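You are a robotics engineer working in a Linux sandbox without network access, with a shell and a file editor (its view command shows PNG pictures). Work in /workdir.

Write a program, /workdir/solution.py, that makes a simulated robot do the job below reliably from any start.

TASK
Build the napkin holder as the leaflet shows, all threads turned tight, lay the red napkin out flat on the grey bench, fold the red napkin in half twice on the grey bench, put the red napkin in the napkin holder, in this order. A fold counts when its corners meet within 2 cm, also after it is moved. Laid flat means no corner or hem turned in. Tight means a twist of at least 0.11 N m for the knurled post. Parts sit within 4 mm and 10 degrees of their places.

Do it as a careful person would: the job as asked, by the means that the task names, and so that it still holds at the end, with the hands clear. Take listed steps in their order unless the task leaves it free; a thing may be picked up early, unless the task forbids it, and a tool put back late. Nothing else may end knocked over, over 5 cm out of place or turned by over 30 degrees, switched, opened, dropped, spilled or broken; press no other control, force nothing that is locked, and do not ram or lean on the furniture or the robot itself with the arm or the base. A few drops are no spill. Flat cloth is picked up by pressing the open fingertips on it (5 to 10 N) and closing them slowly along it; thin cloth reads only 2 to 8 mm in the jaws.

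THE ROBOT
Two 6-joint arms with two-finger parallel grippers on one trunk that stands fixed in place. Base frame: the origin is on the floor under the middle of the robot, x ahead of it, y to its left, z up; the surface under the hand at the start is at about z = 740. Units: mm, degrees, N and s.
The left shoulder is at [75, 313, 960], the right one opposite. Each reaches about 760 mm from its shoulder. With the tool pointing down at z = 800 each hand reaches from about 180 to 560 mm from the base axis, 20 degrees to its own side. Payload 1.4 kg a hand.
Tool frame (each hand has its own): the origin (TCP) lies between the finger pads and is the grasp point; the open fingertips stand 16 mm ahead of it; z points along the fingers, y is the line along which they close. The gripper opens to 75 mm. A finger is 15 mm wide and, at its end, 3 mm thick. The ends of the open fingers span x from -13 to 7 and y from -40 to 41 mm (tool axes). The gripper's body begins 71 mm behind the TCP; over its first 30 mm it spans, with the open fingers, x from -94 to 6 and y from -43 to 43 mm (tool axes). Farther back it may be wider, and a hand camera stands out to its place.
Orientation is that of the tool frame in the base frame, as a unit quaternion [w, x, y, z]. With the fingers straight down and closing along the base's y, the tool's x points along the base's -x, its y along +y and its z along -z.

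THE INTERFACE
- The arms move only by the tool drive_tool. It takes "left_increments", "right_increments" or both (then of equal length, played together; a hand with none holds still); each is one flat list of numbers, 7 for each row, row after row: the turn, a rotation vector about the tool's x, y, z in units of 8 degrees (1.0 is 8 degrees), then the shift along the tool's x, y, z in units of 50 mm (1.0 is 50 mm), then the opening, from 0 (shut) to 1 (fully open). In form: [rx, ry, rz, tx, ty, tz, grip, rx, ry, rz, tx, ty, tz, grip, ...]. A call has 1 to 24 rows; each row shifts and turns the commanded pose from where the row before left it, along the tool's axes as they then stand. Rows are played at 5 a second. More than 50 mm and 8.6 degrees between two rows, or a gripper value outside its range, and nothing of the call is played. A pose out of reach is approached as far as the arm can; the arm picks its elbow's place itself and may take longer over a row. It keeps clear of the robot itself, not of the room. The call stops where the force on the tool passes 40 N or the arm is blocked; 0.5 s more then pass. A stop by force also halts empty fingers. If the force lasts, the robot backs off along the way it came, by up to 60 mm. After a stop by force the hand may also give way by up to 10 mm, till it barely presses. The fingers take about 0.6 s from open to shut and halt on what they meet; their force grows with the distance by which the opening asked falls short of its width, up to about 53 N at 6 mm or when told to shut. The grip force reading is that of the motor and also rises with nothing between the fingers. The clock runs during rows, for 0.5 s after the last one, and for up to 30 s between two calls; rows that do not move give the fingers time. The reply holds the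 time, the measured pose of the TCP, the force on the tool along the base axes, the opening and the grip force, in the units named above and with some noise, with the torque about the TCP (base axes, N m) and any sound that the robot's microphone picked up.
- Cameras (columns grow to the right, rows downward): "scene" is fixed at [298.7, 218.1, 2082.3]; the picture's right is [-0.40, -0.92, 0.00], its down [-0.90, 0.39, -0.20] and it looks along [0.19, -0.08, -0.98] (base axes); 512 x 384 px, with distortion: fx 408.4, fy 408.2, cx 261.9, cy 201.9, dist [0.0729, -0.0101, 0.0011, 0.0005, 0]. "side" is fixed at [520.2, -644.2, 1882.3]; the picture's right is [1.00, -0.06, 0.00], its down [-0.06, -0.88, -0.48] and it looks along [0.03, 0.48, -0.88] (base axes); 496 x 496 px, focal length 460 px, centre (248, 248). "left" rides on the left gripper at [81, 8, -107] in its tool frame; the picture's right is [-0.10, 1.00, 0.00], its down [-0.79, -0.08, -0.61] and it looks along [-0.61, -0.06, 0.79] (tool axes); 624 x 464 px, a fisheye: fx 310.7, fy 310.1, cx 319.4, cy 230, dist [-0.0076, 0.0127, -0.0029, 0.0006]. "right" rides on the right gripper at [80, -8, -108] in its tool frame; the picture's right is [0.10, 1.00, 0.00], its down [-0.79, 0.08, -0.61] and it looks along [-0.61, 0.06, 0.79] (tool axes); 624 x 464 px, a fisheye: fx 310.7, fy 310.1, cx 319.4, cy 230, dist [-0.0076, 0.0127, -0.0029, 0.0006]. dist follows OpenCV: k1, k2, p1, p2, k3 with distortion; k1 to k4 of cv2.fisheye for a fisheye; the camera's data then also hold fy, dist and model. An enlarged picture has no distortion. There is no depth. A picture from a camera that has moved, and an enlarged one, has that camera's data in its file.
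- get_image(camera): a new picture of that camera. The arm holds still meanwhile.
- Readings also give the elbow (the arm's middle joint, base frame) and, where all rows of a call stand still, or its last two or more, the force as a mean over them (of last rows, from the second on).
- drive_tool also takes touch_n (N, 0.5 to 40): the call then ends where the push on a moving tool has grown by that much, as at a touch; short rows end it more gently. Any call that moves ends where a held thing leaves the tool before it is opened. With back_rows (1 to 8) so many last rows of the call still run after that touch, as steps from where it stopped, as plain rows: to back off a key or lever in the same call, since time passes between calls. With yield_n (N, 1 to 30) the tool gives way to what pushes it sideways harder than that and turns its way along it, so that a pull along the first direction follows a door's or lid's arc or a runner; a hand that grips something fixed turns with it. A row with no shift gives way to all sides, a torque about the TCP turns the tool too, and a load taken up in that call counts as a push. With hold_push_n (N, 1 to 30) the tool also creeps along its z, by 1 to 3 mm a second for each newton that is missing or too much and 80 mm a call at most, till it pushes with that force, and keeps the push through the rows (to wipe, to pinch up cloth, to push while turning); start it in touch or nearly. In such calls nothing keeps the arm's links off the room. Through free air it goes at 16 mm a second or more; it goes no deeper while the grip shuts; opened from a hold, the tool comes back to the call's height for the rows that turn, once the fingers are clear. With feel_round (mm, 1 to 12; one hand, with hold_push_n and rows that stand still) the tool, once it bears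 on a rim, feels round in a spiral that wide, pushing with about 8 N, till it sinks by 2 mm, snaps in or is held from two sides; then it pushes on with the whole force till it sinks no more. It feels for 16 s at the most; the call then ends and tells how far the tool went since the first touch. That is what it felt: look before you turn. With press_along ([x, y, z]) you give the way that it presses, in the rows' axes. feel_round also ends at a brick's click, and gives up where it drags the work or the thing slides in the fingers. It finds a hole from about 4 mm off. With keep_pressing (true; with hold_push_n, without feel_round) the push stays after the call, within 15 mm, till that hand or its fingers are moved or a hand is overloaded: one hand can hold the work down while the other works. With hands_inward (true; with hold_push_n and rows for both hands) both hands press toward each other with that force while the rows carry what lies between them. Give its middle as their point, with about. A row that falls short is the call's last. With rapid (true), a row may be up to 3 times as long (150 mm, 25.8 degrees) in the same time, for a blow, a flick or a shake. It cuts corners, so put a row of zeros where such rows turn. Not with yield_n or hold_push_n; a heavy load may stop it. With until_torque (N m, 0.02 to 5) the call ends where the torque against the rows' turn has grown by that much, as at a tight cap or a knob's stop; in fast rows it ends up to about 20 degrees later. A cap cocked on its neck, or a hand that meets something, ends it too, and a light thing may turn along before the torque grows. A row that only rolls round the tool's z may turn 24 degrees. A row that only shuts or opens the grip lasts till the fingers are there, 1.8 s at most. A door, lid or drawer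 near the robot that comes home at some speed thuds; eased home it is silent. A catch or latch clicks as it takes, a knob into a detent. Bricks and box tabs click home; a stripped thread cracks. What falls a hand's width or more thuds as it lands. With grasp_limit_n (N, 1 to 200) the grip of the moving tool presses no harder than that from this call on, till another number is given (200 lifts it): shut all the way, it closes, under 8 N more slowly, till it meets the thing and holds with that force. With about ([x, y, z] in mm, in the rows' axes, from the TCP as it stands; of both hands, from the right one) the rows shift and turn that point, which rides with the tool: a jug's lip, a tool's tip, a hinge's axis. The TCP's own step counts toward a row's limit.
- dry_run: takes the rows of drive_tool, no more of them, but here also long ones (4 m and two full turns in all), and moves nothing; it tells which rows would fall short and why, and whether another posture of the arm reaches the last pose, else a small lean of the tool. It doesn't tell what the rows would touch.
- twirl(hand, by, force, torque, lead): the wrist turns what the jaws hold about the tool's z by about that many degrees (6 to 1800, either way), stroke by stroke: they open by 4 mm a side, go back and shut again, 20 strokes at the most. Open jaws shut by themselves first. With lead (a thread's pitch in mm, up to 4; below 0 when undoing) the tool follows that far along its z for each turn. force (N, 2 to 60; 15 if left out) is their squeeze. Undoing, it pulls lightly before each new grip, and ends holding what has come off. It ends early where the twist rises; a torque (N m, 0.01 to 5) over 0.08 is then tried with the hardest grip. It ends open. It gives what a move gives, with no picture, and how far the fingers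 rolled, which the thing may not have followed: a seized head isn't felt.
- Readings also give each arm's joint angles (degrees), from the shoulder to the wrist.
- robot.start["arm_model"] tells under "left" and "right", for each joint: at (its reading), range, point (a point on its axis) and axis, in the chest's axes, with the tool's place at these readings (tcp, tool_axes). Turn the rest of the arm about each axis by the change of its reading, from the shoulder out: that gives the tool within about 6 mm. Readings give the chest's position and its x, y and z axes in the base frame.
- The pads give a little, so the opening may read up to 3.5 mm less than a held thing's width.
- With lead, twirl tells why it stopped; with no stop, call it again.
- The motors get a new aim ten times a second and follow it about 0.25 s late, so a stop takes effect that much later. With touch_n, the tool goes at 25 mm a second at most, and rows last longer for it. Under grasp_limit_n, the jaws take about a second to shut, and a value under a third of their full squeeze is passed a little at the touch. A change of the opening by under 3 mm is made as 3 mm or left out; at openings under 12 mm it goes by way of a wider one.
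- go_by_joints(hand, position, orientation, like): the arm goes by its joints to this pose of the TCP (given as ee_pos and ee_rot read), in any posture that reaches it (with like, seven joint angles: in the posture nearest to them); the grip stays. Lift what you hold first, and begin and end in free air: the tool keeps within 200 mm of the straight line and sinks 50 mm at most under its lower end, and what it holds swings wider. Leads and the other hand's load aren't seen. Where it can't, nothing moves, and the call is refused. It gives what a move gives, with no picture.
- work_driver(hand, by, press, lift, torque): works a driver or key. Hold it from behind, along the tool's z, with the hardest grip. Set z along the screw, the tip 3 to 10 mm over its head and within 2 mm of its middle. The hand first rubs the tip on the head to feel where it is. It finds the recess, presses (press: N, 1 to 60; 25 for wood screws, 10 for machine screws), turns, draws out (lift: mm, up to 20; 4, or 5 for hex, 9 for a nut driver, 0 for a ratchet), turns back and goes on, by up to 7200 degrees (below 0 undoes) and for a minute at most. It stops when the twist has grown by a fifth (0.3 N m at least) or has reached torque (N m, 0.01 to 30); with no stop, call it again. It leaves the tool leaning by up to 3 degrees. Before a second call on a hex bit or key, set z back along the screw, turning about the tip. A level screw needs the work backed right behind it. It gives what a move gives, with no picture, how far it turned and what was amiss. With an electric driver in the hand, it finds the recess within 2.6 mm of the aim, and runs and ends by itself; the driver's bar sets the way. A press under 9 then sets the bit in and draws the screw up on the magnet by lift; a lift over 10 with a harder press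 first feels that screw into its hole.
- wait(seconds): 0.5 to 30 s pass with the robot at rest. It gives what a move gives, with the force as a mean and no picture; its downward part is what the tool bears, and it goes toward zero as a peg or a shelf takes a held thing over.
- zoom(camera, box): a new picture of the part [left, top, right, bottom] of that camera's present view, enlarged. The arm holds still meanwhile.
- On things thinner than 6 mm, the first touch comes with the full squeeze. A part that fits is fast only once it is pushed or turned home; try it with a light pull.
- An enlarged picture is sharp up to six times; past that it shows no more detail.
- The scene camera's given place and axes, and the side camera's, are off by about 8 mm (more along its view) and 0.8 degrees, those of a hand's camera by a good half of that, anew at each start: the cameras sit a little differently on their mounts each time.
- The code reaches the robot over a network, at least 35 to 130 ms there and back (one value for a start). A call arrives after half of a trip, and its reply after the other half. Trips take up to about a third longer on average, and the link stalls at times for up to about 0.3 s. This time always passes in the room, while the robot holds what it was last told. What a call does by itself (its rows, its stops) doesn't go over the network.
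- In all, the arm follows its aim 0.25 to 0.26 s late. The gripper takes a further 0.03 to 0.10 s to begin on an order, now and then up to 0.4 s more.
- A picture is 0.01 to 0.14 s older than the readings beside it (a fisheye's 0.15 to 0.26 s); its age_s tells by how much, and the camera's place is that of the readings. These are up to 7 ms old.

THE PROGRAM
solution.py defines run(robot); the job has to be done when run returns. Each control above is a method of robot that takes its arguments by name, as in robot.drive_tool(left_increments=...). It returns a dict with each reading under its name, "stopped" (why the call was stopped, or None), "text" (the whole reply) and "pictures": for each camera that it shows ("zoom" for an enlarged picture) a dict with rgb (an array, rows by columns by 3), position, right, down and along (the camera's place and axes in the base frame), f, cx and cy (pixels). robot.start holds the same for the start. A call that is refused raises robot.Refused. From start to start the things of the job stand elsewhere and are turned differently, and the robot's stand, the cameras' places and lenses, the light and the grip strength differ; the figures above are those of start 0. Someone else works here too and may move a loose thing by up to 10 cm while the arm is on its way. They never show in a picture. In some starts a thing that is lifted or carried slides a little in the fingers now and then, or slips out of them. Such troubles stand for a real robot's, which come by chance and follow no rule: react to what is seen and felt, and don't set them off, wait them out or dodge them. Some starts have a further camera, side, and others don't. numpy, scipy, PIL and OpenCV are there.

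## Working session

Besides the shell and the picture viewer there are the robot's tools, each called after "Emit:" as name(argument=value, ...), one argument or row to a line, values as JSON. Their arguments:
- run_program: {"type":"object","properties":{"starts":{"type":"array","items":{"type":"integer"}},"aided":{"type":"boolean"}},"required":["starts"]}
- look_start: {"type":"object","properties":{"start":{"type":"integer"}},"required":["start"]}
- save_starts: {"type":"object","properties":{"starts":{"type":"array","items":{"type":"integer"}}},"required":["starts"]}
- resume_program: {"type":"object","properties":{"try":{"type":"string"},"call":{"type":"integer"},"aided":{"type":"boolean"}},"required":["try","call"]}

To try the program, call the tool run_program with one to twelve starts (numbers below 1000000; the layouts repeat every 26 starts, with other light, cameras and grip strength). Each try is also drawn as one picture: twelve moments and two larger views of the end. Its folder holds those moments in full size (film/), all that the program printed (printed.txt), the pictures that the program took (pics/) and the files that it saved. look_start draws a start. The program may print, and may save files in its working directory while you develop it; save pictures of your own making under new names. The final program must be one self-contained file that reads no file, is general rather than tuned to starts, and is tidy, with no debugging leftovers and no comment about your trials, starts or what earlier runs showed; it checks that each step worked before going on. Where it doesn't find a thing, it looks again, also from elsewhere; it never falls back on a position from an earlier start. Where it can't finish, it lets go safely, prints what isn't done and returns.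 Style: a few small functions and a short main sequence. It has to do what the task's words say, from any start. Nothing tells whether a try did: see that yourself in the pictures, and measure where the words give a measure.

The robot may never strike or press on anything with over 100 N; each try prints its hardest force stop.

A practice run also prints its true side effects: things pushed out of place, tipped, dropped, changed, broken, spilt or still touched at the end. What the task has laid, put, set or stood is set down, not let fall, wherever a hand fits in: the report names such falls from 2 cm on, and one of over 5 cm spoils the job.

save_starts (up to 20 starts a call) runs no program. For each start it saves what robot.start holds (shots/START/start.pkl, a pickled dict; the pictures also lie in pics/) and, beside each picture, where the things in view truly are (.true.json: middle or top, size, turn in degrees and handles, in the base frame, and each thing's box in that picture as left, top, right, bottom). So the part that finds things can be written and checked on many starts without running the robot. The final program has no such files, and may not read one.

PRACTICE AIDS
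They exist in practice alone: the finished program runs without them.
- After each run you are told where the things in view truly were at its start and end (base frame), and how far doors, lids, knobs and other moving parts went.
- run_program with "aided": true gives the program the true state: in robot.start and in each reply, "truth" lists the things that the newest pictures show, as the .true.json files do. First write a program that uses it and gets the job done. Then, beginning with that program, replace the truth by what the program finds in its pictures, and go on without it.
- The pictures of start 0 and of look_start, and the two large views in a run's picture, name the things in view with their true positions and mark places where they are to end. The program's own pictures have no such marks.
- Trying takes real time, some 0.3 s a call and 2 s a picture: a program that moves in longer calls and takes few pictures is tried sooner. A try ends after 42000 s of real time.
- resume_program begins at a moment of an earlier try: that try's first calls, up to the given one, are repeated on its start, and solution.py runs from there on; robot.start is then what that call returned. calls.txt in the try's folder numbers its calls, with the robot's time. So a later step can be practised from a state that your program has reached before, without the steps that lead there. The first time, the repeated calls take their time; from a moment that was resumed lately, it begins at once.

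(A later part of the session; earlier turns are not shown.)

View /workdir/a.png

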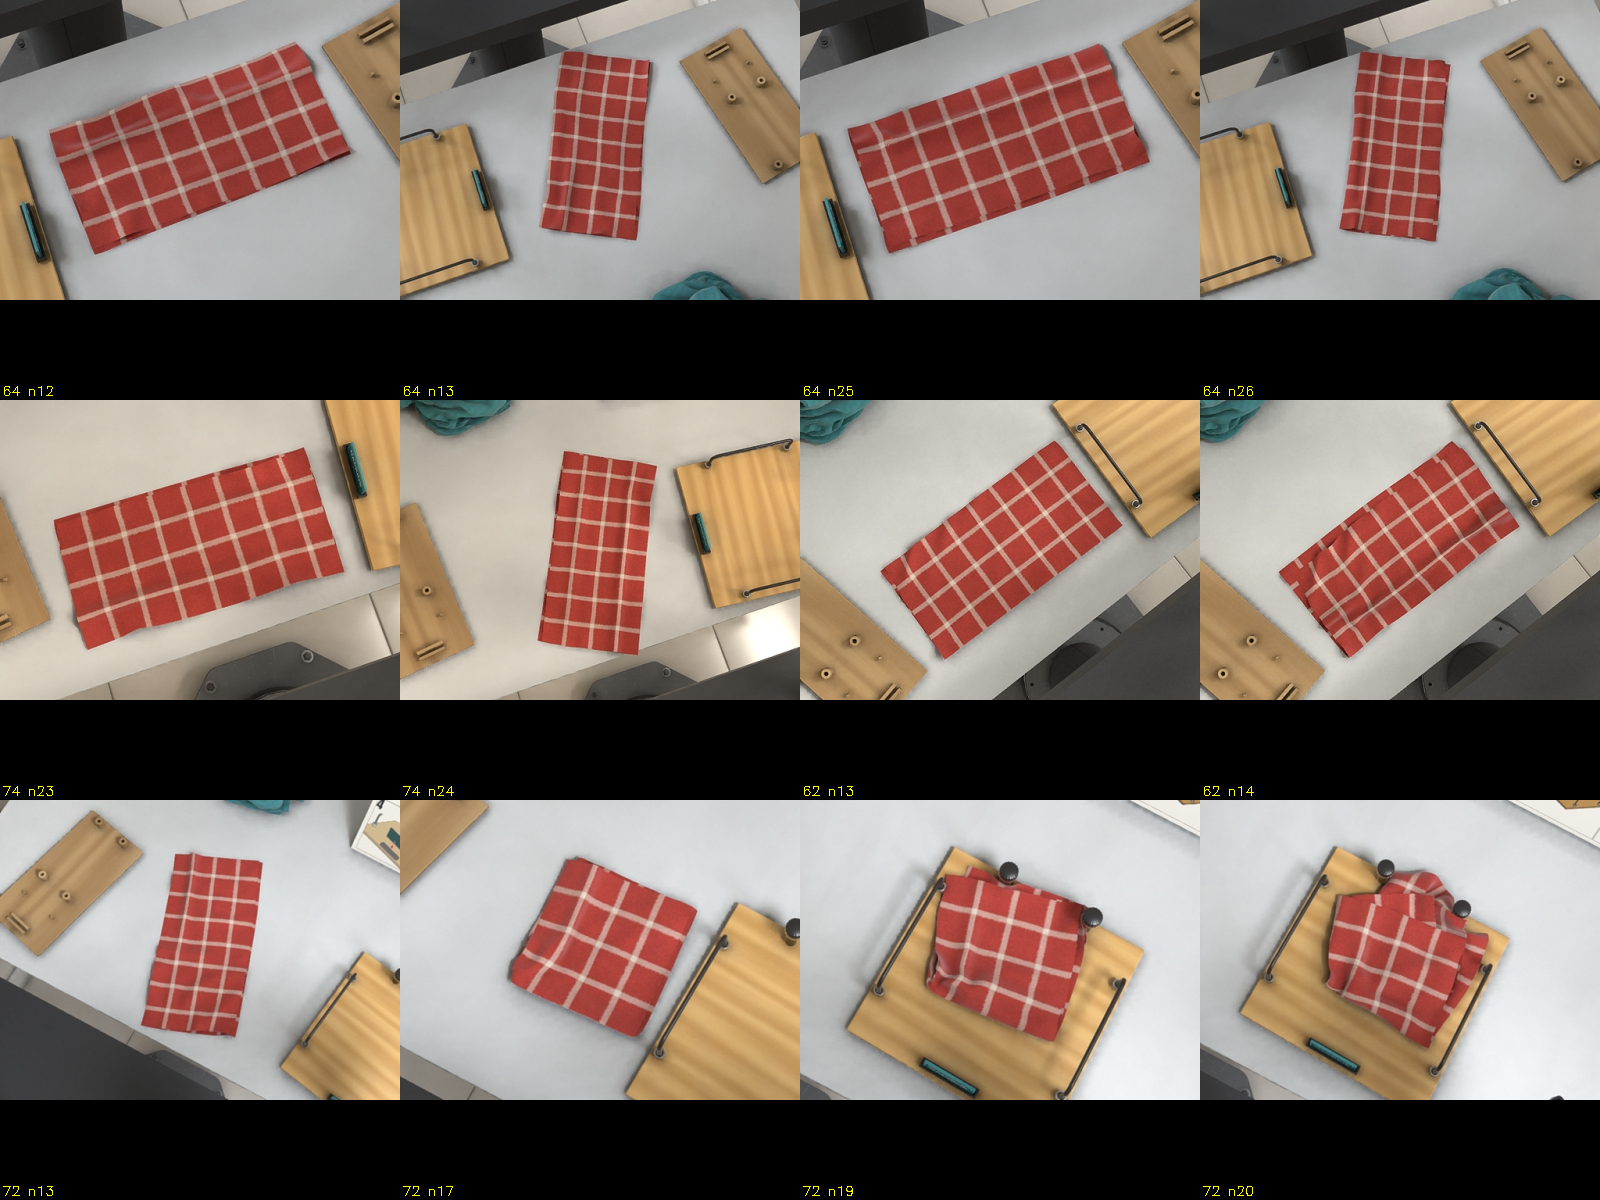

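```bash
cd /workdir; grep -A12 -m1 "^STORY STOW" runs/168_start72/log.txt | cut -c1-200; echo; for s in 60 76; do echo == $s; grep -v "^STORY" runs/168_start$s/log.txt | tail -n +1 | grep -n -m1 -B22 -A12 -E "cannot reach|cannot be brought" | cut -c1-200; done
```

```text
STORY STOW20
ST from   7  47 x 186  151  186  186 y -82  -57  -88  -87 z  6  -1   0   1 21 [324. -14. 742.] [ 309. -269.  828.]
   seen left [  7 -10] 0.8365061 0.89501953125
   seen right [1 3] 0.91994417 0.85247802734375
   floors [(array([-1.5,  1.6,  0.4]), array([-1.,  1.,  8.])), (array([-1.3,  1. ,  3.1]), array([2., 1., 6.]))]
   scooped None [3.1, 2.4] [(array([4.2, 0.3, 1.1]), array([-1., -0.,  5.])), (array([ 1.7, -1.8,  1.4]), array([-1., -1.,  2.]))]
ST hang  16  52 x  15  -30    3   15 y -53  -49  -77  -68 z-176 -161 -183 -180 stretch 0.0
   down [3.1, 2.4]
[checkpoint put the napkin in the holder: call 1331]
ST laid  12  30 x 206  210  207  208 y -39  -59  -41  -39 z 25  13  37  23
[checkpoint n18: call 1336]
n18 open 0.26 share 0.25 size [197. 206.]: sim 1846 real 2875 call 1336
STORY 18:<30>

== 60
89-   pick left 7.532088873986593 164 20
90-   t46 board 1.00
91-   t47 rail 0.90 a0
92-       err [-0.8  3.6 -4.1] tilt 3/2
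93-   pick left 7.070276008255793 164 20
94-   t48 rail 0.96 a0
95-   t49 board 1.00
96-[checkpoint fit a rail: call 337]
97-   meeting -inf None
98-   t50 rail 0.03 a2
99-   t51 rail 0.04 a2
100-   t52 rail 0.97 a4
101-[checkpoint fit a rail: call 354]
102-   pick left 5.9998845770144476 429 20
103-   t53 rail 0.96 a0
104-       err [-4.7 -0.8 -1.8] tilt 91/90
105-   pick left 5.90006818661422 429 20
106-   t54 rail 0.97 a0
107-[checkpoint fit a rail: call 370]
108-   meeting 29.42322337755133 42
109-   t55 rail 0.62 a7
110-   t56 rail 0.68 a7
111:Trying again: the right hand cannot reach [332. -40. 960.].
112-[checkpoint fit a rail: call 375]
113-   t57 0.92
114-   t58 0.97
115-   t59 rail 0.66 a7
116-   meeting 11.30431369000193 42
117-   t60 rail 0.90 a0
118-   t61 rail 0.66 a7
119-       err [18.9  6.4 -3.1] tilt 31/21
120-Trying again: no free way for the left hand to [200. 470. 980.].
121-[checkpoint fit a rail: call 400]
122-Trying again: no free way for the left hand to [200. 470. 980.].
123-[checkpoint fit a rail: call 400]
== 76
3-   t2 holder 0.97
4-   t3 holder 0.95
5-   t4 holder 0.99
6-   t5 holder 0.92
7-   t6 holder 0.89
8-   t7 holder 0.86
9-   t8 board 0.94
10-   t9 board 0.95
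11-   t10 board 0.92
12-   t11 board 0.87
13-   t12 board 0.92
14-   t13 board 0.94
15-   t14 board 0.76
16-   t15 board 0.95
17-   t16 holder 0.97
18-   t17 holder 0.94
19-   t18 holder 0.99
20-   t19 board 0.96
21-[checkpoint surveyed: call 60]
22-surveyed: sim 114 real 133 call 60
23-   t20 post 0.97 a0
24-   t21 post 0.87 a0
25:Trying again: the holder cannot be brought to a better place.
26-[checkpoint fit a post: call 66]
27-   t22 0.97
28-   t23 0.95
29-   t24 post 1.00 a0
30-Trying again: the holder cannot be brought to a better place.
31-[checkpoint fit a post: call 75]
32-   t25 0.96
33-   t26 0.95
34-   t27 post 0.99 a0
35-Trying again: the holder cannot be brought to a better place.
36-[checkpoint fit a post: call 84]
37-   t28 0.97
```

```bash
cd /workdir; cat src/c_plan.py; sed -n 1,310p src/f_assemble.py
```

```text
# ---------------------------------------------------------------- the room, and ways through it

TRUNK = [Block(shift(0, 0, 822), (148, 420, 22), 21), Block(shift(0, 0, 1000), (0, 0, 600), 45)]
TRUNK += [Block(shift(60, y, 900), (0, 0, 80), 68) for y in (-300, 300)]
# Balls on the forearm, the wrist and the tool, which the robot keeps from those of its other arm.
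GUARDS = [np.array([(215, 0, 45, 45)]), np.array([(72, 0, -82, 33), (70, 0, -52, 31), (4, 0, -10, 48)]),
          np.array([(-92, -33, -74, 12), (-92, 0, -74, 12), (-92, 33, -74, 12), (-2, 0, -15, 33), (-44, 0, -153, 33), (92, 0, -121, 10)])]


class Room:
    """What is known of the bench and the things on it."""

    def __init__(self, robot):
        self.rig = Rig(robot)
        self.bench = self.holder = self.board = None
        self.parts, self.heap, self.clutter = [], [], []
        self.mishaps, self.chance = 0, np.random.default_rng(0)

    def whims(self, shape):
        """Random additions to the scores of plans, so that after mishaps other plans get their turn."""
        return self.chance.normal(0, min(self.mishaps, 4), shape)

    def fixtures(self):
        """The bench, and walls that may stand beside and behind it."""
        x, y = BENCH_SIZE / 2
        return [Block(self.bench @ shift(z=-200), (x, y, 200)), Block(self.bench @ shift(y=y + 215), (2000, 200, 2000)),
                Block(self.bench @ shift(x=x + 200), (200, 2000, 2000))]

    def obstacles(self, without=()):
        blocks = self.fixtures() + self.heap + self.clutter
        if self.holder is not None:
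            blocks += [Block(self.holder, (HOLDER_HALF, HOLDER_HALF, HOLDER_TOP)), Block(self.board, (*BOARD_HALF, BOARD_TOP))]
            blocks += [capsule(*carry(self.board, [(x, y, 5), (x, y, 24)]), 8) for x in (-35, 35) for y in (-22, 140)]
            blocks += [capsule(*carry(self.holder, [(x, y, 5), (x, y, SOCKET_TOP - 6)]), 7)
                       for x in (-SOCKET_X, SOCKET_X) for y in (-SOCKET_Y, SOCKET_Y)]
            blocks += [Block(self.holder @ shift(y=SLOT_Y), (39, 6, SLOT_TOP)), Block(self.board @ shift(y=-128), (24, 7, 22))]
            blocks += [Block(self.holder @ shift(x, STUD_Y), (0, 0, STUD_TOP - 3), 3) for x in (-STUD_X, STUD_X)]
            blocks += [Block(self.board @ shift(x, -75), (2, 2, 18), 3) for x in (-41, 41)]
        for part in self.parts:
            if part not in without and part.pose is not None:
                blocks += part.blocks()
        return blocks

    def clearance(self, hand, tools, width=None, without=(), other=None, load=True):
        """For each tool pose, the least distance from the hand and its load to anything else."""
        tools = np.asarray(tools).reshape(-1, 4, 4)
        balls = hand_balls(hand.opening if width is None else width)
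        if hand.part is not None and load:
            balls = np.r_[balls, place_balls(hand.grasp, hand.part.balls)]
        points, least = place_balls(tools, balls)[..., :3], trunk_gap(hand, tools, balls)
        for block in self.obstacles([*without, hand.part]):
            near = norm(tools[:, :3, 3] - block.centre) < block.reach + 340
            if near.any():
                least[near] = np.minimum(least[near], (block.distance(points[near]) - balls[:, 3]).min(1))
        partner = self.rig.other(hand)
        if other is not False:
            theirs = arm_balls(partner, partner.aim if other is None else other) + [0, 0, 0, 20]
            theirs = theirs[theirs[:, 3] > 29]
            least = np.minimum(least, (norm(points[:, balls[:, 3] > 9, None] - theirs[:, :3])
                                       - balls[balls[:, 3] > 9, 3:] - theirs[:, 3]).min((1, 2)))
        return least


def place_balls(poses, balls):
    """Balls carried by one or many poses."""
    centres = balls[:, :3] @ np.swapaxes(poses[..., :3, :3], -1, -2) + poses[..., None, :3, 3]
    return np.concatenate([centres, np.broadcast_to(balls[:, 3:], (*centres.shape[:-1], 1))], -1)


def trunk_gap(hand, tools, balls):
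    """The room left to the robot's own trunk, which it keeps clear of by its motors' readings."""
    points = place_balls(hand.motors(tools), balls)[..., :3]
    return np.min([block.distance(points) - balls[:, 3] for block in TRUNK], (0, -1))


def ball_gap(a, b):
    """The least distance from one or many sets of balls to another."""
    return (norm(a[..., None, :3] - b[:, :3]) - a[..., None, 3] - b[:, 3]).min((-1, -2))


def arm_balls(hand, tool, width=None):
    upper, fore, wrist, _ = arm_frames(hand.side, hand.joints(tool))
    links = np.r_[np.linspace(at(upper), at(fore), 5), np.linspace(at(fore), at(wrist), 5)]
    return np.r_[place_balls(tool, hand_balls(hand.opening if width is None else width)), np.c_[links, np.full(10, 64.0)]]


def arms_apart(tools):
    """The least gap between the two arms at a pose for each: in truth, and as the robot reckons it from its motors."""
    a, b = (arm_balls(hand, tool, 42.0) for hand, tool in tools.items())
    guards = [np.concatenate([*map(place_balls, arm_frames(hand.side, hand.joints(tool))[1:], GUARDS)]) for hand, tool in tools.items()]
    return min(ball_gap(a[a[:, 3] > 7], b[b[:, 3] > 7]), ball_gap(*guards))


def gap_to_partner(hand, tool):
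    partner = hand.rig.other(hand)
    return arms_apart({hand: tool, partner: partner.aim})


def route(room, hand, goal, margin):
    """A free way through the air to the goal, as poses."""
    start = hand.aim
    ends = room.clearance(hand, [start, goal])
    best, best_gap = None, -np.inf
    aside, inward, chance = hand.side * 110 * Y + 40 * Z, 60 * Z - 180 * X, room.chance
    ways = [(0, 0, 0), (50 * Z, 50 * Z, 0), (0, 90 * Z, 0), (90 * Z, 0, 0), (110 * Z, 110 * Z, 0), (0, aside, 0), (aside, 0, 0), (aside, aside, 0),
            (-80 * start[:3, 2], 0, 0), (0, -80 * goal[:3, 2], 0), (-80 * start[:3, 2], -80 * goal[:3, 2], 0), (60 * Z, 60 * Z, 1), (0, 0, 1)]
    ways += [(inward, 0, 0), (0, inward, 0), (inward, 0, 1), (0, inward, 1)]
    ways += [(chance.normal(aside / 3, 60) * (i % 3 != 0), chance.normal(aside / 3, 60) * (i % 3 != 1), i % 2) for i in range(90)]
    for leave, arrive, by_home in ways:
        stops = [moved(start, leave), *[rest_pose(hand)] * by_home, moved(goal, arrive)]
        if np.any(hand.slack(stops) < np.minimum(0.5, hand.slack([start, *[start] * by_home, goal]) - 0.1)):
            continue
        path = hand.line(stops[0]) if np.any(leave) else []
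        for a, b in zip(stops, stops[1:]):
            path += hand.arc(b, a)
        path += hand.line(goal, start=stops[-1]) if np.any(arrive) else []
        dense = [blend(a, b, share) for a, b in zip([start] + path, path) for share in (0.5, 1.0)]
        gone = np.array([[apart(p, end)[0] for end in (start, goal)] for p in dense])
        wanted = np.minimum(margin, (ends - 2 + 0.15 * gone).min(1))
        gap = (room.clearance(hand, dense) - wanted).min()
        if gap > best_gap:
            best, best_gap = path, gap
        if gap >= 0:
            break
    if best_gap < 4 - margin:
        raise Mishap(f"no free way for the {hand.name} hand to {at(goal).round()}")
    return best


def travel(room, hand, goal, opening=None):
    """Move a hand through the air; where it is held up, it gives way and tries a wider one."""
    hand.catch_up()
    for margin in (12, 30, 50):
        path = route(room, hand, goal, margin)
        halted = hand.follow(path + path[-1:], opening)
        if np.all(np.array(apart(hand.pose, goal)) < np.array((9, 2.2)) * (1 if margin == 12 else 1.6)):
            return
        if halted:
            give_way(room, hand)
        else:
            hand.catch_up(0)
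    raise Mishap(f"the {hand.name} hand is blocked")


def give_way(room, hand):
    """Shift a hand a little, to where it has more room."""
    def merit(tools):
        return np.minimum(room.clearance(hand, tools), 10 * hand.slack(tools)).sum() + min(gap_to_partner(hand, tools[-1]), 80)

    ways = unit(room.chance.normal(size=(40, 3)))
    hand.follow(list(max(([moved(hand.aim, far * way) for far in (15, 30, 45)] for way in ways), key=merit)))


def rest_pose(hand):
    return shift(290, 340 * hand.side, 960) @ DOWN


def park_pose(room, hand):
    """A pose far to the hand's own side, clear of the walls."""
    for y, yaw in ((470, 30), (470, 0), (445, 0), (420, 0), (395, 0), (370, 0)):
        tool = shift(200, y * hand.side, 980) @ turn(Z, yaw * hand.side) @ DOWN
        balls = place_balls(tool, hand_balls(JAW_SPAN))
        if min((wall.distance(balls[:, :3]) - balls[:, 3]).min() for wall in room.fixtures()) > 20:
            break
    return tool


def park(room, *hands):
    """Move hands out of the scene camera's way."""
    for hand in hands:
        if apart(hand.aim, park_pose(room, hand))[0] > 15:
            travel(room, hand, park_pose(room, hand))


def attitudes(tilts=(0, 15, 30, 45), step=15):
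    """Tool orientations that lean from straight down by the given angles."""
    leans = [np.eye(4)] * (0 in tilts) + [turn(turn(Z, a)[:3, 0], t) for t in tilts if t for a in range(0, 360, 30)]
    return np.array([lean @ turn(Z, yaw) @ DOWN for lean in leans for yaw in range(0, 360, step)])


ATTITUDES = attitudes((0, 15, 30, 45, 60, 75))


def lookouts(room, hand, point, distances, lowest=850.0, gaze=(-0.3, 0, 1)):
    """Free, reachable tool poses whose camera has the point in the open part of its picture."""
    tools = np.concatenate([ATTITUDES] * len(distances))
    sight = np.repeat(distances, len(ATTITUDES))[:, None] * unit(gaze) + at(hand.mount)
    tools[:, :3, 3] = point - np.einsum("nij,nj->ni", tools[:, :3, :3], sight)
    tools = tools[(hand.slack(tools) > 5) & (tools[:, 2, 3] > lowest)]
    return tools[room.clearance(hand, tools, JAW_SPAN if hand.part is None else None) > 25] if len(tools) else tools


def gaze_of(hand, tools, point):
    return unit(point - (tools @ hand.mount)[..., :3, 3])


def look_at(room, hand, point, distance, along=-Z, lowest=850.0):
    """Move a hand's camera so that it sees the point along about the given direction."""
    for stretch in (1.0, 1.3, 1.7, 2.3):
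        tools = lookouts(room, hand, point, [distance * stretch], lowest)
        if len(tools):
            effort = np.abs(hand.joints(tools) - hand.joints(hand.aim)).sum(1)
            travel(room, hand, tools[np.argmax(gaze_of(hand, tools, point) @ unit(along) - effort / 1500)])
            return hand.picture()
    raise Mishap(f"the {hand.name} hand cannot look at {point.round()}")


# ---------------------------------------------------------------- taking parts and passing them on

LOOK_BACK = 70.0
RUN_IN = (0.0, 12.0, 30.0, LOOK_BACK)
MEETING_PLACES = box((340, 410), (-50, 30, 110), (870, 920))
ALL_ATTITUDES = attitudes(range(0, 106, 15))
SCREW_SQUEEZE, TIGHT = 36.0, 0.19  # N, and N m


def backed(tools, by):
    return tools @ shift(z=-by)


def seat_margins(room, part, grips):
    """For each turn of a part and each of some grips, the margin of reach and room at its seat."""
    hand, kind = room.rig.right, part.kind
    tools = (room.holder @ part.seat @ kind.turns)[:, None] @ grips
    slack = np.minimum(hand.slack(tools), hand.slack(moved(tools, 45 * Z)))
    gaps = room.clearance(hand, tools, kind.widths[0] + 12, [part], other=False, load=False)
    return np.minimum(slack, 3 * gaps.reshape(slack.shape))


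def seating_grips(room, part):
    """The numbers of the grips with which the right hand can seat a part, and how good each is."""
    grips = part.kind.grips[:part.kind.last]
    margins = seat_margins(room, part, grips).max(0)
    numbers = np.flatnonzero(margins > min(4, margins.max() - 6))
    askew = 40 * (1 + grips[:, 2, 2]) + 25 * np.abs(grips[:, 2, 1] - 0.13) + np.abs(grips[:, 1, 3]) / 5
    return numbers, (np.minimum(margins, 8) - askew)[numbers]


def gaps_beside(kind, grasp, width, numbers):
    """For some grips, the least gap to a hand that holds the part, while the one comes in and the other goes."""
    grips, taken = grasp @ kind.grips[numbers], kind.widths[0]
    moments = [(backed(grips, b), taken + 12, width) for b in RUN_IN] + [(grips, taken, width)]
    moments += [(shift(z=b) @ grips, taken, width + 10) for b in (0, 15, 40)]
    return np.min([ball_gap(place_balls(tools, hand_balls(theirs)), hand_balls(mine)) for tools, theirs, mine in moments], 0)


def plan_meeting(room, giver, part, grasp, width, numbers, merits):
    """The best (score, giver's pose, taker's grip) for passing a part on."""
    taker, kind = room.rig.other(giver), part.kind
    gaps = gaps_beside(kind, grasp, width, numbers)
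    wide = gaps > np.clip(gaps.max() - 2, -2, 4)
    numbers, merits = numbers[wide], (merits + np.minimum(gaps, 9) + 0.6 * np.minimum(gaps, 18) - 12)[wide]
    best = (-np.inf, None, None)
    tools = (np.array([pose(p) for p in MEETING_PLACES])[:, None] @ ALL_ATTITUDES).reshape(-1, 4, 4) @ pose(-carry(grasp, kind.middle))
    own = np.minimum(giver.slack(tools), giver.slack(backed(tools, 50)))
    tools, own = tools[own > 7][::2], own[own > 7][::2]
    theirs = (tools @ grasp)[:, None] @ kind.grips[numbers]
    slack = np.minimum(own[:, None], np.minimum(taker.slack(theirs), taker.slack(backed(theirs, LOOK_BACK))))
    downward = -(theirs @ taker.mount)[..., 2, 2]
    scores = np.where(slack > 4, np.minimum(slack, 14) + merits + 8 * downward + room.whims(slack.shape), -np.inf)
    for i, k in zip(*np.unravel_index(np.argsort(-scores, None)[:400:5], scores.shape)):
        if scores[i, k] <= best[0]:
            break
        mine, look = arm_balls(giver, tools[i], width), backed(theirs[i, k], LOOK_BACK)
        big = mine[mine[:, 3] > 15]
        gap = min(ball_gap(balls[balls[:, 3] > 15], big) for balls in (arm_balls(taker, t, JAW_SPAN) for t in (theirs[i, k], look)))
        gap = min(gap, ball_gap(place_balls(backed(look, 50), hand_balls(JAW_SPAN)), big) - 20)
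        gap = min(gap, room.clearance(giver, [tools[i], backed(tools[i], 50)], other=False, load=False).min() - 10,
                  room.clearance(taker, [theirs[i, k], look], JAW_SPAN, [part], other=False).min() - 10)
        middle = carry(tools[i] @ grasp, kind.middle)
        behind = middle + np.outer(np.arange(30, 330, 25), unit(middle - at(look @ taker.mount)))
        backdrop = min(ball_gap(np.c_[behind, np.zeros(len(behind))], big), *(block.distance(behind).min() for block in TRUNK))
        score = scores[i, k] + min(gap - 12, 0) + 0.3 * min(backdrop - 30, 0)
        if gap > 2 and score > best[0]:
            best = (score, tools[i], numbers[k])
    return best


def pick_margins(room, hand, part, without=()):
    """For each of a part's grips, the margin of reach and room where the part lies, and the opening to come with."""
    kind = part.kind
    tools = part.pose @ kind.grips
    slack = np.minimum(hand.slack(tools) - 2, np.minimum(hand.slack(backed(tools, LOOK_BACK)), hand.slack(moved(tools, 50 * Z))))
    margins, openings = np.full(len(tools), -np.inf), kind.widths + 14
    for width, spare in itertools.product(set(kind.widths), (14, 8)):
        some = np.flatnonzero((kind.widths == width) & (slack > 1) & (tools[:, 2, 2] < -0.3))
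        moments = [(0, 0), (0, width)] + [(b, width + (spare if b < LOOK_BACK else 30)) for b in RUN_IN]
        gaps = np.min([room.clearance(hand, backed(tools[some], b), opening, [part, *without], other=False) - 0.1 * b for b, opening in moments], 0)
        margin = np.minimum(np.minimum(0.7 * slack[some], 2 * gaps + 4), 6) - (14 - spare) / 3 - 2 * (kind.depths[some] > 11)
        openings[some] = np.where(margin > margins[some], width + spare, openings[some])
        margins[some] = np.maximum(margin, margins[some])
    return margins, openings


def choose_pick(room, hand, part, wanted):
    """The best (score, grip, opening) for picking a part up, so that it can go on to one of the wanted grips of the right hand."""
    kind, (numbers, merits) = part.kind, wanted
    margins, openings = pick_margins(room, hand, part)
    scores = np.where(margins > -2 - 2 * room.mishaps, margins - 2 * (part.pose @ kind.grips)[:, 2, 2] - 4 * part.misses + room.whims(len(margins)) / 3, -np.inf)
    if norm(at(hand.aim) - part.middle) < 150:
        scores -= np.array([apart(hand.aim, t) for t in backed(part.pose @ kind.grips, LOOK_BACK)]) @ (1 / 40, 1 / 12)
    best, tried = (-np.inf, None, None), 0
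    for n in np.argsort(-scores):
        if scores[n] <= best[0] or tried == 12:
            break
        score = scores[n] - 9 * (hand is room.rig.left or n not in numbers)
        if hand is room.rig.left and gaps_beside(kind, inv(kind.grips[n]), kind.widths[n], numbers).max() > 6:
            tried += 1
            score += np.clip(plan_meeting(room, hand, part, inv(kind.grips[n]), kind.widths[n], numbers, merits)[0] / 4 + 2, 0, 9)
        if score > best[0]:
            best = (score, n, openings[n])
    return best


def run_in(hand, tool, opening):
    """Go the last of the way to a grip along the fingers."""
    hand.go(backed(tool, 28), opening=opening)
    hand.settle(backed(tool, 28), 1.5, 3)
    hand.go(hand.aim @ shift(z=26), 9)
    hand.settle(tool, 0.8, 4)


def close_on(room, hand, part, number, opening):
    tool, width = part.pose @ part.kind.grips[number], part.kind.widths[number]
    run_in(hand, tool, opening)
    if apart(hand.pose, tool)[0] > 7 or not width - 5 < hand.jaws(0) < width + 3:
        hand.jaws(opening)
        hand.go(backed(tool, LOOK_BACK))
        part.misses += norm(part.kind.grips[:, :3, 3] - at(part.kind.grips[number])) < 7
        raise Mishap(f"the {hand.name} hand missed a {part.kind.name}")
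    grasp, part.on_board = inv(hand.pose) @ part.pose, False
    hand.part, hand.grip, hand.grasp = part, number, shift(y=-carry(grasp, at(part.kind.grips[number]))[1]) @ grasp


def lift_out(room, hand, part, in_stands):
    """Lift a gripped part, and return the way. One that lies under something is drawn out sideways; one in stands is rocked so as not to jam."""
    ways = [[70 * Z]]
    if abs(part.pose[2, 2]) < 0.6:
        ways += [[5 * Z, 5 * Z + far * turn(Z, a)[:3, 0], 70 * Z + far * turn(Z, a)[:3, 0]] for far in (15, 35, 60) for a in range(0, 360, 30)]

    def path(way):
        stops = [hand.aim] + [moved(hand.aim, by) for by in way]
        return [p for a, b in zip(stops, stops[1:]) for p in hand.line(b, 9, a)]

    def merit(way):
        poses = np.array(path(way))
        gaps = room.clearance(hand, moved(poses, 3 * Z), hand.width, other=False)
        return np.minimum(gaps - 2.5, 0).sum() + np.minimum(hand.slack(poses), 0).sum() - 0.1 * len(poses)

    poses = [hand.aim] + path(max(ways, key=merit))
    rocking = [moved(hand.aim, 1.8 * i * Z) @ turn(Y, 2.5 * np.sin(i * np.pi / 2)) for i in range(1, 17)]
    hand.follow(rocking + poses[4:] if in_stands else poses[1:])
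    return poses


def swung(rail, view):
    """The pose of a held rail, which may have swung round its bar and slid along it between the fingers."""
    light = np.log(cv2.GaussianBlur(view.rgb.astype(np.float32), (0, 0), 1).mean(-1) + 20)
    backdrop, hand = cv2.morphologyEx(light, cv2.MORPH_CLOSE, disc(17)), np.zeros(light.shape, np.uint8)
    for solid in gripper(view.width):
        cv2.fillConvexPoly(hand, cv2.convexHull(np.int32(view.project(carry(view.tool, solid.points)))), 1)
    thin = (np.clip(2 * (backdrop - light), 0, 1) - 0.5) * np.clip(2 * (backdrop - np.median(light[hand > 0])) - 0.7, 0, 1) * (hand == 0)
    wire = np.concatenate([np.linspace(a, b, int(norm(b - a)), endpoint=False) for a, b in zip(WIRE, WIRE[1:])])

    def changed(swing, slide):
        return rail.pose @ shift(0, slide, 56) @ turn(Y, swing) @ shift(z=-56)

    def merit(change):
        cells = view.project(carry(changed(*change), wire))
        cells = cells[view.inside(cells)]
        column, row = cells[np.unique(cells // 7 @ (1, 1000), return_index=True)[1]].round().astype(int).T
        return thin[row, column].sum() - min(abs(change[0]) / 7, 2.5) - abs(change[1]) / 16

    return changed(*max(itertools.product(range(-135, 136, 3), range(-30, 31, 2)), key=merit))


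def check_grasp(room, hand):
    """See how the part sits in the fingers; tells whether that is about as it was taken."""
    part = hand.part
    if hand.width < 1:
        hand.part = None
        raise Mishap(f"a {part.kind.name} slipped out of the {hand.name} hand")
    view, best = hand.picture(), 0.0
    if part.kind is RAIL:
        part.pose = swung(part, view)
        hand.grasp = inv(hand.pose) @ part.pose
    for mm in (2, 7):
        share, found = match(room, part, enlarge(room, view, part, 2 * mm + 3), (mm, 0.5, mm), (3, 2.5 * mm, 3), hand.pose)
        best = max(best, share)
        if share > 0.62:
            part.pose, hand.grasp = found, inv(hand.pose) @ found
            break
    return best > 0.38


def grounded(room, part, view):
    """A part's pose, slid along the line of sight to the height at which it must lie or stand."""
    resting = room.board @ part.stand if part.on_board else bedded(room, part.kind, part.pose)
    ray = part.middle - at(view.pose)
    return moved(part.pose, ray * np.clip(carry(resting, part.kind.middle)[2] - part.middle[2], -3, 3) / min(ray[2], -0.6 * norm(ray)))


def look_closely(room, part, view):
    """The pose of a part that a hand is about to take; None if it lies elsewhere nearby, where it is then noted."""
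    share, board = sight_board(room, view) if part.on_board else (0, None)
    last = part.pose
    for part.pose, mm in ([(board @ part.stand, 6)] if share > 0.7 else []) + [(last, 6), (last, 14)]:
        if measure(room, part, view, (mm, mm, mm / 2), 8):
            return grounded(room, part, view)
    require(not part.on_board and spot(room, part, view, view), f"a {part.kind.name} is not where it was")


def take(room, hand, part, number, opening):
    """Grip a part and lift it; see that it comes up, and that the parts board does not."""
    in_stands = part.on_board and part.kind is RAIL
    close_on(room, hand, part, number, opening)
    way = lift_out(room, hand, part, in_stands)
    if not check_grasp(room, hand) or (in_stands and sight_board(room, hand.picture())[0] < 0.66):
        hand.follow(way[::-1])
        release(room, hand)
        raise Mishap(f"a {part.kind.name} does not come up as it should")


def pick_up(room, part):
    """Take a loose part with the hand that can best."""
    wanted, seen = seating_grips(room, part), None
    for _ in range(4):
        if seen is None:
            hand = max(room.rig.hands, key=lambda h: choose_pick(room, h, part, wanted)[0] + 1.5 * room.whims(None))
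            park(room, room.rig.other(hand))
        score, number, opening = choose_pick(room, hand, part, wanted)
        print("   pick", hand.name, score, number, opening)
        require(number is not None, f"no hand can get at a {part.kind.name}")
        look = backed(part.pose @ part.kind.grips[number], LOOK_BACK)
        if seen is not None and np.all(np.array(apart(look, hand.pose)) < (25, 17)):
            part.pose = seen
            return take(room, hand, part, number, opening)
        travel(room, hand, look, opening + 16)
        seen = look_closely(room, part, hand.picture())
        if not part.on_board and part.pose[2, 2] < 0.9:
            part.pose = bedded(room, part.kind, part.pose)
    raise Mishap(f"a {part.kind.name} does not lie still")


def first_to_take(room, part):
    """The part itself, or a rail that stands so close over it that the fingers do not get at it."""
    def margin(*without):
        return max(pick_margins(room, hand, part, without)[0].max() for hand in room.rig.hands)

    rails = [p for p in room.parts if p.kind is RAIL and p.on_board and part.kind is POST]
    if rails and (now := margin()) < min(room.mishaps, 4) - 1:
        return max([(now + 3, part)] + [(margin(rail), rail) for rail in rails], key=lambda option: option[0])[1]
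    return part


def release(room, hand, spare=10.0):
    hand.part = None
    hand.jaws(hand.width + spare, grasp_limit_n=200)
    hand.go(backed(hand.aim, 45))


def put_down(room, hand):
    """Lay the held part on an open spot of the bench, toward the left hand's side, and see how it has come to lie."""
    part = hand.part
    balls = np.r_[hand_balls(hand.width + 10), place_balls(hand.grasp, part.balls)]
    tools = ATTITUDES.copy()
    tools[:, :2, 3] = -(tools @ hand.grasp @ pose(part.kind.middle))[:, :2, 3]
    tools[:, 2, 3] = BENCH_Z + 3 - (place_balls(tools, balls) @ [0, 0, 1, -1]).min(1)
    heights = (tools @ hand.grasp @ pose(part.kind.middle))[:, 2, 3]
    spots = box(range(240, 561, 40), range(-440, 481, 40), (0,))
    tools = np.concatenate([moved(tools[heights < heights.min() + 6], spot) for spot in spots[within(spots, room.bench, BENCH_SIZE / 2 - 70)]])
    tools = tools[np.minimum(hand.slack(tools), hand.slack(backed(tools, 45))) > 4]
    points = place_balls(tools @ hand.grasp, part.balls[::3])[..., :3]
    free = np.min([block.distance(points) for block in TRUNK + room.obstacles([part])[len(room.fixtures()):]], (0, 2))
    for tool in tools[np.argsort(norm(tools[:, :2, 3] - (380, 200)) / 12 - np.minimum(free, 55) + room.whims(len(tools)))[:600]]:
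        if room.clearance(hand, moved(tool, 12 * Z), hand.width + 10, other=False)[0] > 12:
            park(room, room.rig.other(hand))
            travel(room, hand, moved(tool, 30 * Z))
            hand.settle(tool, 1.5)
            release(room, hand)
            return search(room, part)
    raise Mishap(f"there is no room to put a {part.kind.name} down")


def pass_on(room, part):
    """Give a part from the left hand to the right, in a grip that can seat it."""
    giver, taker = room.rig.hands
    score, tool, number = plan_meeting(room, giver, part, giver.grasp, giver.width, *seating_grips(room, part))
    print("   meeting", score, number)
    if tool is None:
        return put_down(room, giver)
    park(room, taker)
    travel(room, giver, tool)
    require(check_grasp(room, giver), f"a {part.kind.name} has shifted in the left hand")
    opening = part.kind.widths[number] + 12
    travel(room, taker, backed(part.pose @ part.kind.grips[number], LOOK_BACK), opening + 20)
    giver.part = None
    try:
        if giver.width < 1 or not measure(room, part, taker.picture(), 6, 1.5):
            raise Mishap(f"the right hand does not see the {part.kind.name}")
        close_on(room, taker, part, number, opening)
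        if giver.jaws(giver.width + 10) < giver.opening - 4:
            giver.jaws(0)
            release(room, taker)
            raise Mishap("the fingers of the two hands are in each other's way")
    except Mishap:
        giver.part = part
        raise
    giver.go(backed(giver.aim, 50))
    park(room, giver)


# ---------------------------------------------------------------- seating the parts

def sight_holder(room, view, hiding=(), reaches=NEAR_SEARCH):
```

```bash
cd /workdir/dev; cat > d76.py <<'EOF'
from fake import *
room=setup('168_start76',66); room.mishaps=0
print(at(room.holder),heading(room.holder[:3,0]),'bench',at(room.bench),[(b.centre.round(),round(b.reach)) for b in room.clutter][:8],len(room.heap))
print('workable',[workable(room,room.holder,s) for s in (-10,-4,4,12,22)], lane(room,room.holder), LANE)
for s in box((-SOCKET_X, SOCKET_X), (-SOCKET_Y, SOCKET_Y), (HOLDER_TOP + 4,)): print(carry(room.holder,s).round(),len(socket_grips(room,s)))
for dy in (60,30,0,-30,-60,-90):
    print('%4d'%dy,*['%d%d%d%d '%(stands_free(room,h),workable(room,h,4),workable(room,h,12),workable(room,h,22)) for dx in range(0,-150,-15) for h in [moved(room.holder,np.array([dx,dy,0]))]])
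EOF
../py d76.py; grep -v "^STORY" ../runs/168_start69/log.txt | grep -n -m1 -B14 -A42 "does not come up" | cut -c1-160
```

```text
[ 486.6  -246.97  740.  ] -96.22280277382097 bench [660. 100. 740.] [(array([888., 262., 740.]), 183), (array([ 972., -285.,  740.]), 283), (array([ 954., -110.,  740.]), 285), (array([ 864., -356.,  740.]), 332)] 1
workable [False, False, False, False, False] 497.5670918570463 435.0
[ 420. -108.  756.] 98
[ 581. -126.  756.] 12
[ 392. -368.  756.] 112
[ 553. -386.  756.] 51
  60 1000  1000  1000  1000  1000  1000  1000  0100  0111  0111 
  30 1000  1000  1000  1000  1000  1000  1000  0110  0111  0111 
   0 1000  1000  1000  1000  1000  1000  1100  0111  0111  0111 
 -30 1000  1000  1000  1000  1000  1000  1110  0111  0111  0111 
 -60 1000  1000  1000  1000  1000  1000  1110  0111  0111  0111 
 -90 1000  1000  1000  1000  1000  1100  1110  0111  0111  0111 
81-   stroke 336.81839054300997 0.89 0.04 [ 0.2  0.8 -1. ]
82-   stroke 508.84124755730386 0.45 0.11 [ 0.9  1.1 -0.6]
83-   stroke 680.6617773271266 0.42 -0.03 [ 1.2  0.5 -0.1]
84-   stroke 852.8316929088625 0.1 0.13 [-0.6  0.7 -0.4]
85-   stroke 1024.8588773359056 0.4 0.0 [-0.2  0.5  0.4]
86-   [304 stopped] stopped in row 11 (right hand): the torque grew by the amount asked; the commanded pose is now the measured one
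87-   stroke 1104.3928510352705 2.33 0.31 [-1.   0.6  0.5]
88-   pick left 7.532088926893655 164 20
89-   t46 board 1.00
90-   t47 rail 0.91 a0
91-       err [-2.2  3.3 -0.9] tilt 4/0
92-   pick left 6.9754180822742216 164 20
93-   t48 rail 0.90 a0
94-   t49 board 0.08
95:Trying again: a rail does not come up as it should.
96-[checkpoint fit a rail: call 332]
97-   t50 1.00
98-   t51 1.00
99-   t52 rail 0.93 a0
100-       err [-1.4  0.   0.3] tilt 1/0
101-   pick left 7.7959648892286655 164 20
102-   t53 board 1.00
103-   t54 rail 0.91 a0
104-       err [-2.5  4.4 -1.3] tilt 4/0
105-   pick left 7.186938080241075 164 20
106-   t55 rail 0.40 a7
107-   t56 rail 0.91 a0
108-   t57 board 0.69
109-[checkpoint fit a rail: call 357]
110-   meeting 17.69355880115224 57
111-   t58 rail 0.91 a0
112-   t59 rail 0.60 a7
113-Trying again: the right hand does not see the rail.
114-[checkpoint fit a rail: call 364]
115-   [367 heard] thud, thud, thud, thud
116-   t60 0.99
117-   t61 0.08
118-   t62 0.68
119-   t63 0.06
120-   t64 rail 0.18 a2
121-   t65 rail 0.25 a2
122-   t66 rail 0.00 a2
123-   t67 rail 0.51 a7
124-   t68 rail 0.94 a0
125-   pick left 7.206534572932142 486 20
126-   t69 rail 0.91 a0
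127-       err [-0.   0.4 -1.5] tilt 96/90
128-   pick left 5.307557563569055 256 20
129-   t70 rail 0.99 a0
130-       err [ 0.3 -1.2 -1. ] tilt 90/90
131-   pick left 6.307280736884759 256 20
132-   t71 rail 0.97 a0
133-[checkpoint fit a rail: call 418]
134-   meeting 34.76368510814952 14
135-   t72 rail 0.97 a0
136-   t73 rail 0.98 a0
137-       err [-0.3 -2.8  0.4] tilt 22/21
```

View /workdir/runs/168_start69/film.png

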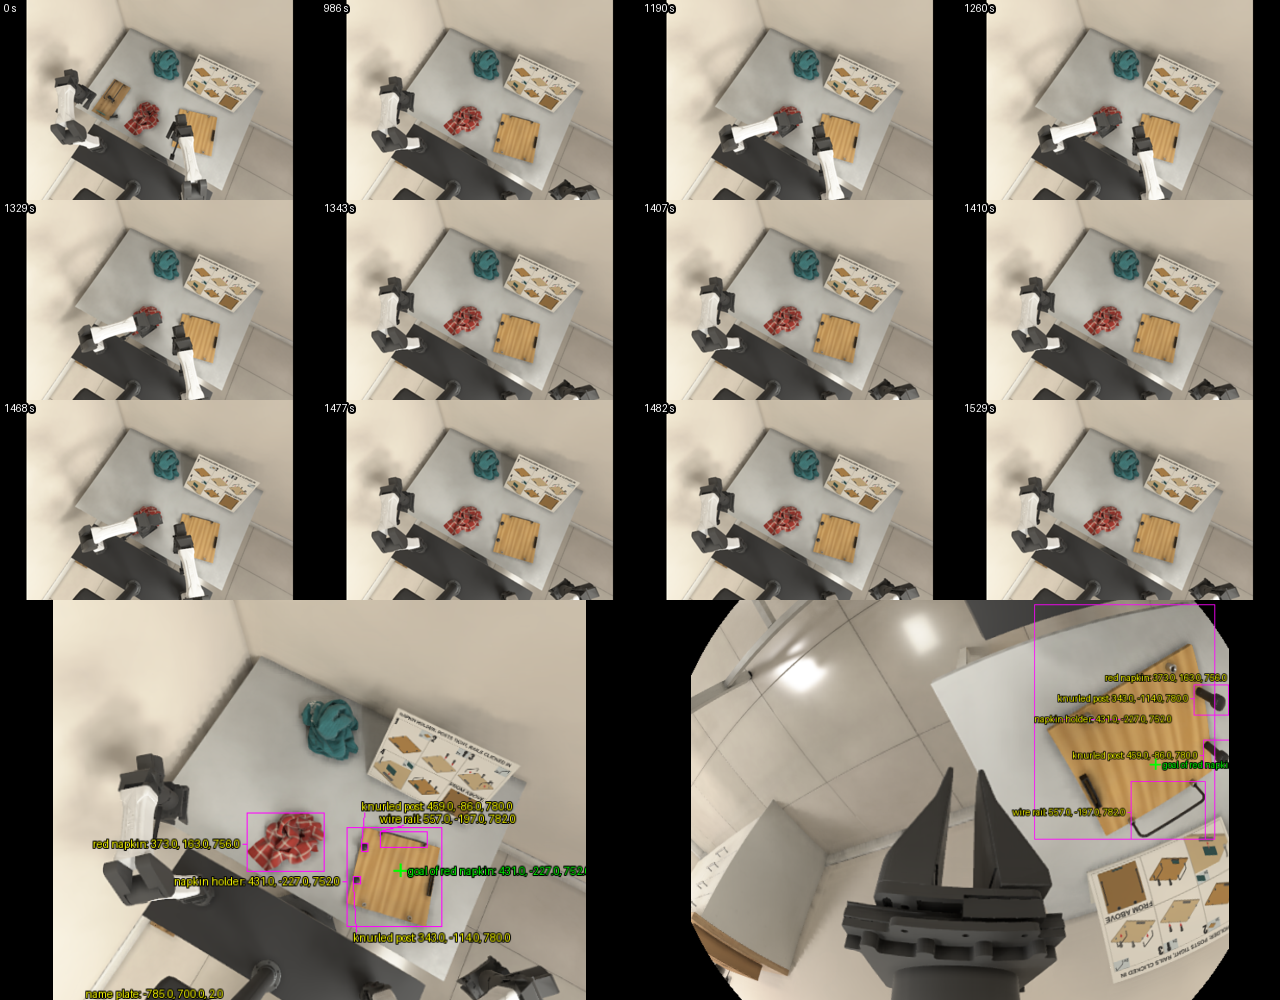

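```bash
cd /workdir; sed -n '/^def sight_board(/,/^def right_way_up/p' src/e_parts.py; sed -n '/^def match(/,/^def sight_board(/p' src/e_parts.py; ls runs/168_start69 | grep -E "^t(49|5[3-9])"; for r in 141 154 167 168; do grep -h -A2 -E "pick (left|right)" runs/${r}_start*/log.txt | awk '/pick/{p=NR} /board/{if(NR==p+2 && prev ~ /rail/) printf "%s ", $3} {prev=$0}'; echo; done; cd dev; ../py - <<'EOF'
import cv2,glob,numpy as np
ims=[cv2.resize(cv2.imread(glob.glob(f'/workdir/runs/168_start{s}/t{n}[._]*')[0]),(520,390)) for s,n in ((69,49),(69,55),(69,57),(60,55),(60,59),(60,61))]
cv2.imwrite('/workdir/a.png',np.vstack([np.hstack(ims[:3]),np.hstack(ims[3:])]))
EOF
```

```text
def sight_board(room, view):
    """How well a hand's camera shows the parts board about where it lay, and the pose that fits best."""
    camera, board = [view.tool, view.hand.mount], Unknown(room.board, (9, 9, 4), (1.5, 1.5, 2.5))
    sight = Sight(view, camera, [board], BOARD, own_hand(view, camera) + [([board, p.stand], p.kind.solids) for p in room.parts if p.on_board])
    share = fit([sight], [board], WIDE_SEARCH)
    trace(sight, f"board {share:.2f}")
    return share, board.value


def right_way_up(view, plate):
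def match(room, part, near, mm, degrees, axes=np.eye(4)):
    """How well a picture shows a part near its pose, which is doubtful by so much along and about the axes; and the pose that fits best."""
    middle, chance = pose(part.middle, axes), np.random.default_rng(0)
    camera = [near.tool, near.hand.mount] if near.hand else [near.pose]
    hiding, reach = screens(room, near, camera, part), 2 * np.max(mm) * near.focal[0] / norm(part.middle - at(near.pose))
    whole = len(Sight(near, camera, [part.pose], part.kind.solids).contour(4.0)[0])
    best = (0.0, part.pose)
    for attempt in range(8):
        guess = Unknown(middle, mm, degrees)
        guess.step = chance.normal(0, 0.6 * (attempt > 1), 6)
        sight = Sight(near, camera, [guess, inv(middle) @ part.pose], part.kind.solids, hiding)
        share = fit([sight], [guess], np.geomspace(np.clip(reach / (3 if attempt else 1), 6, 90), 2, 10))
        share *= min(1, sight.expected / max(40, 0.2 * whole))
        if share > best[0]:
            best = (share, resolve(sight.body))
        if best[0] > 0.8 or (attempt > 1 and best[0] < 0.3):
            break
    trace(sight, f"{part.kind.name} {best[0]:.2f} a{attempt}")
    return best


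def measure(room, part, view, mm, degrees, axes=np.eye(4), least=0.62):
    """Correct a part's pose from a picture; tells whether it was seen."""
    share, found = match(room, part, enlarge(room, view, part, 2 * np.max(mm) + 3), mm, degrees, axes)
    if share > least:
        part.pose = found
        print("      ", truth_of(room, part))
    return share > least


def sight_board(room, view):
0.96 0.96 1.00 0.99 0.95 0.99 0.91 1.00 0.95 0.96 0.96 1.00 0.96 0.99 0.96 1.00 0.96 0.96 0.87 0.97 0.89 0.88 0.90 
0.97 0.92 0.93 0.95 1.00 0.97 1.00 0.96 0.51 0.93 0.44 0.93 0.94 0.99 0.97 1.00 0.96 1.00 0.93 0.95 0.90 
0.99 0.96 1.00 0.95 0.94 0.96 0.99 0.96 1.00 0.94 1.00 0.95 0.99 0.89 0.88 0.98 1.00 1.00 0.94 0.93 
1.00 0.96 0.94 0.95 1.00 0.93 0.89 1.00 0.97 0.92 0.96 0.08 0.95 0.98 0.96 0.96 0.98 0.98 0.95 Traceback (most recent call last):
  File "<stdin>", line 2, in <module>
IndexError: list index out of range
```

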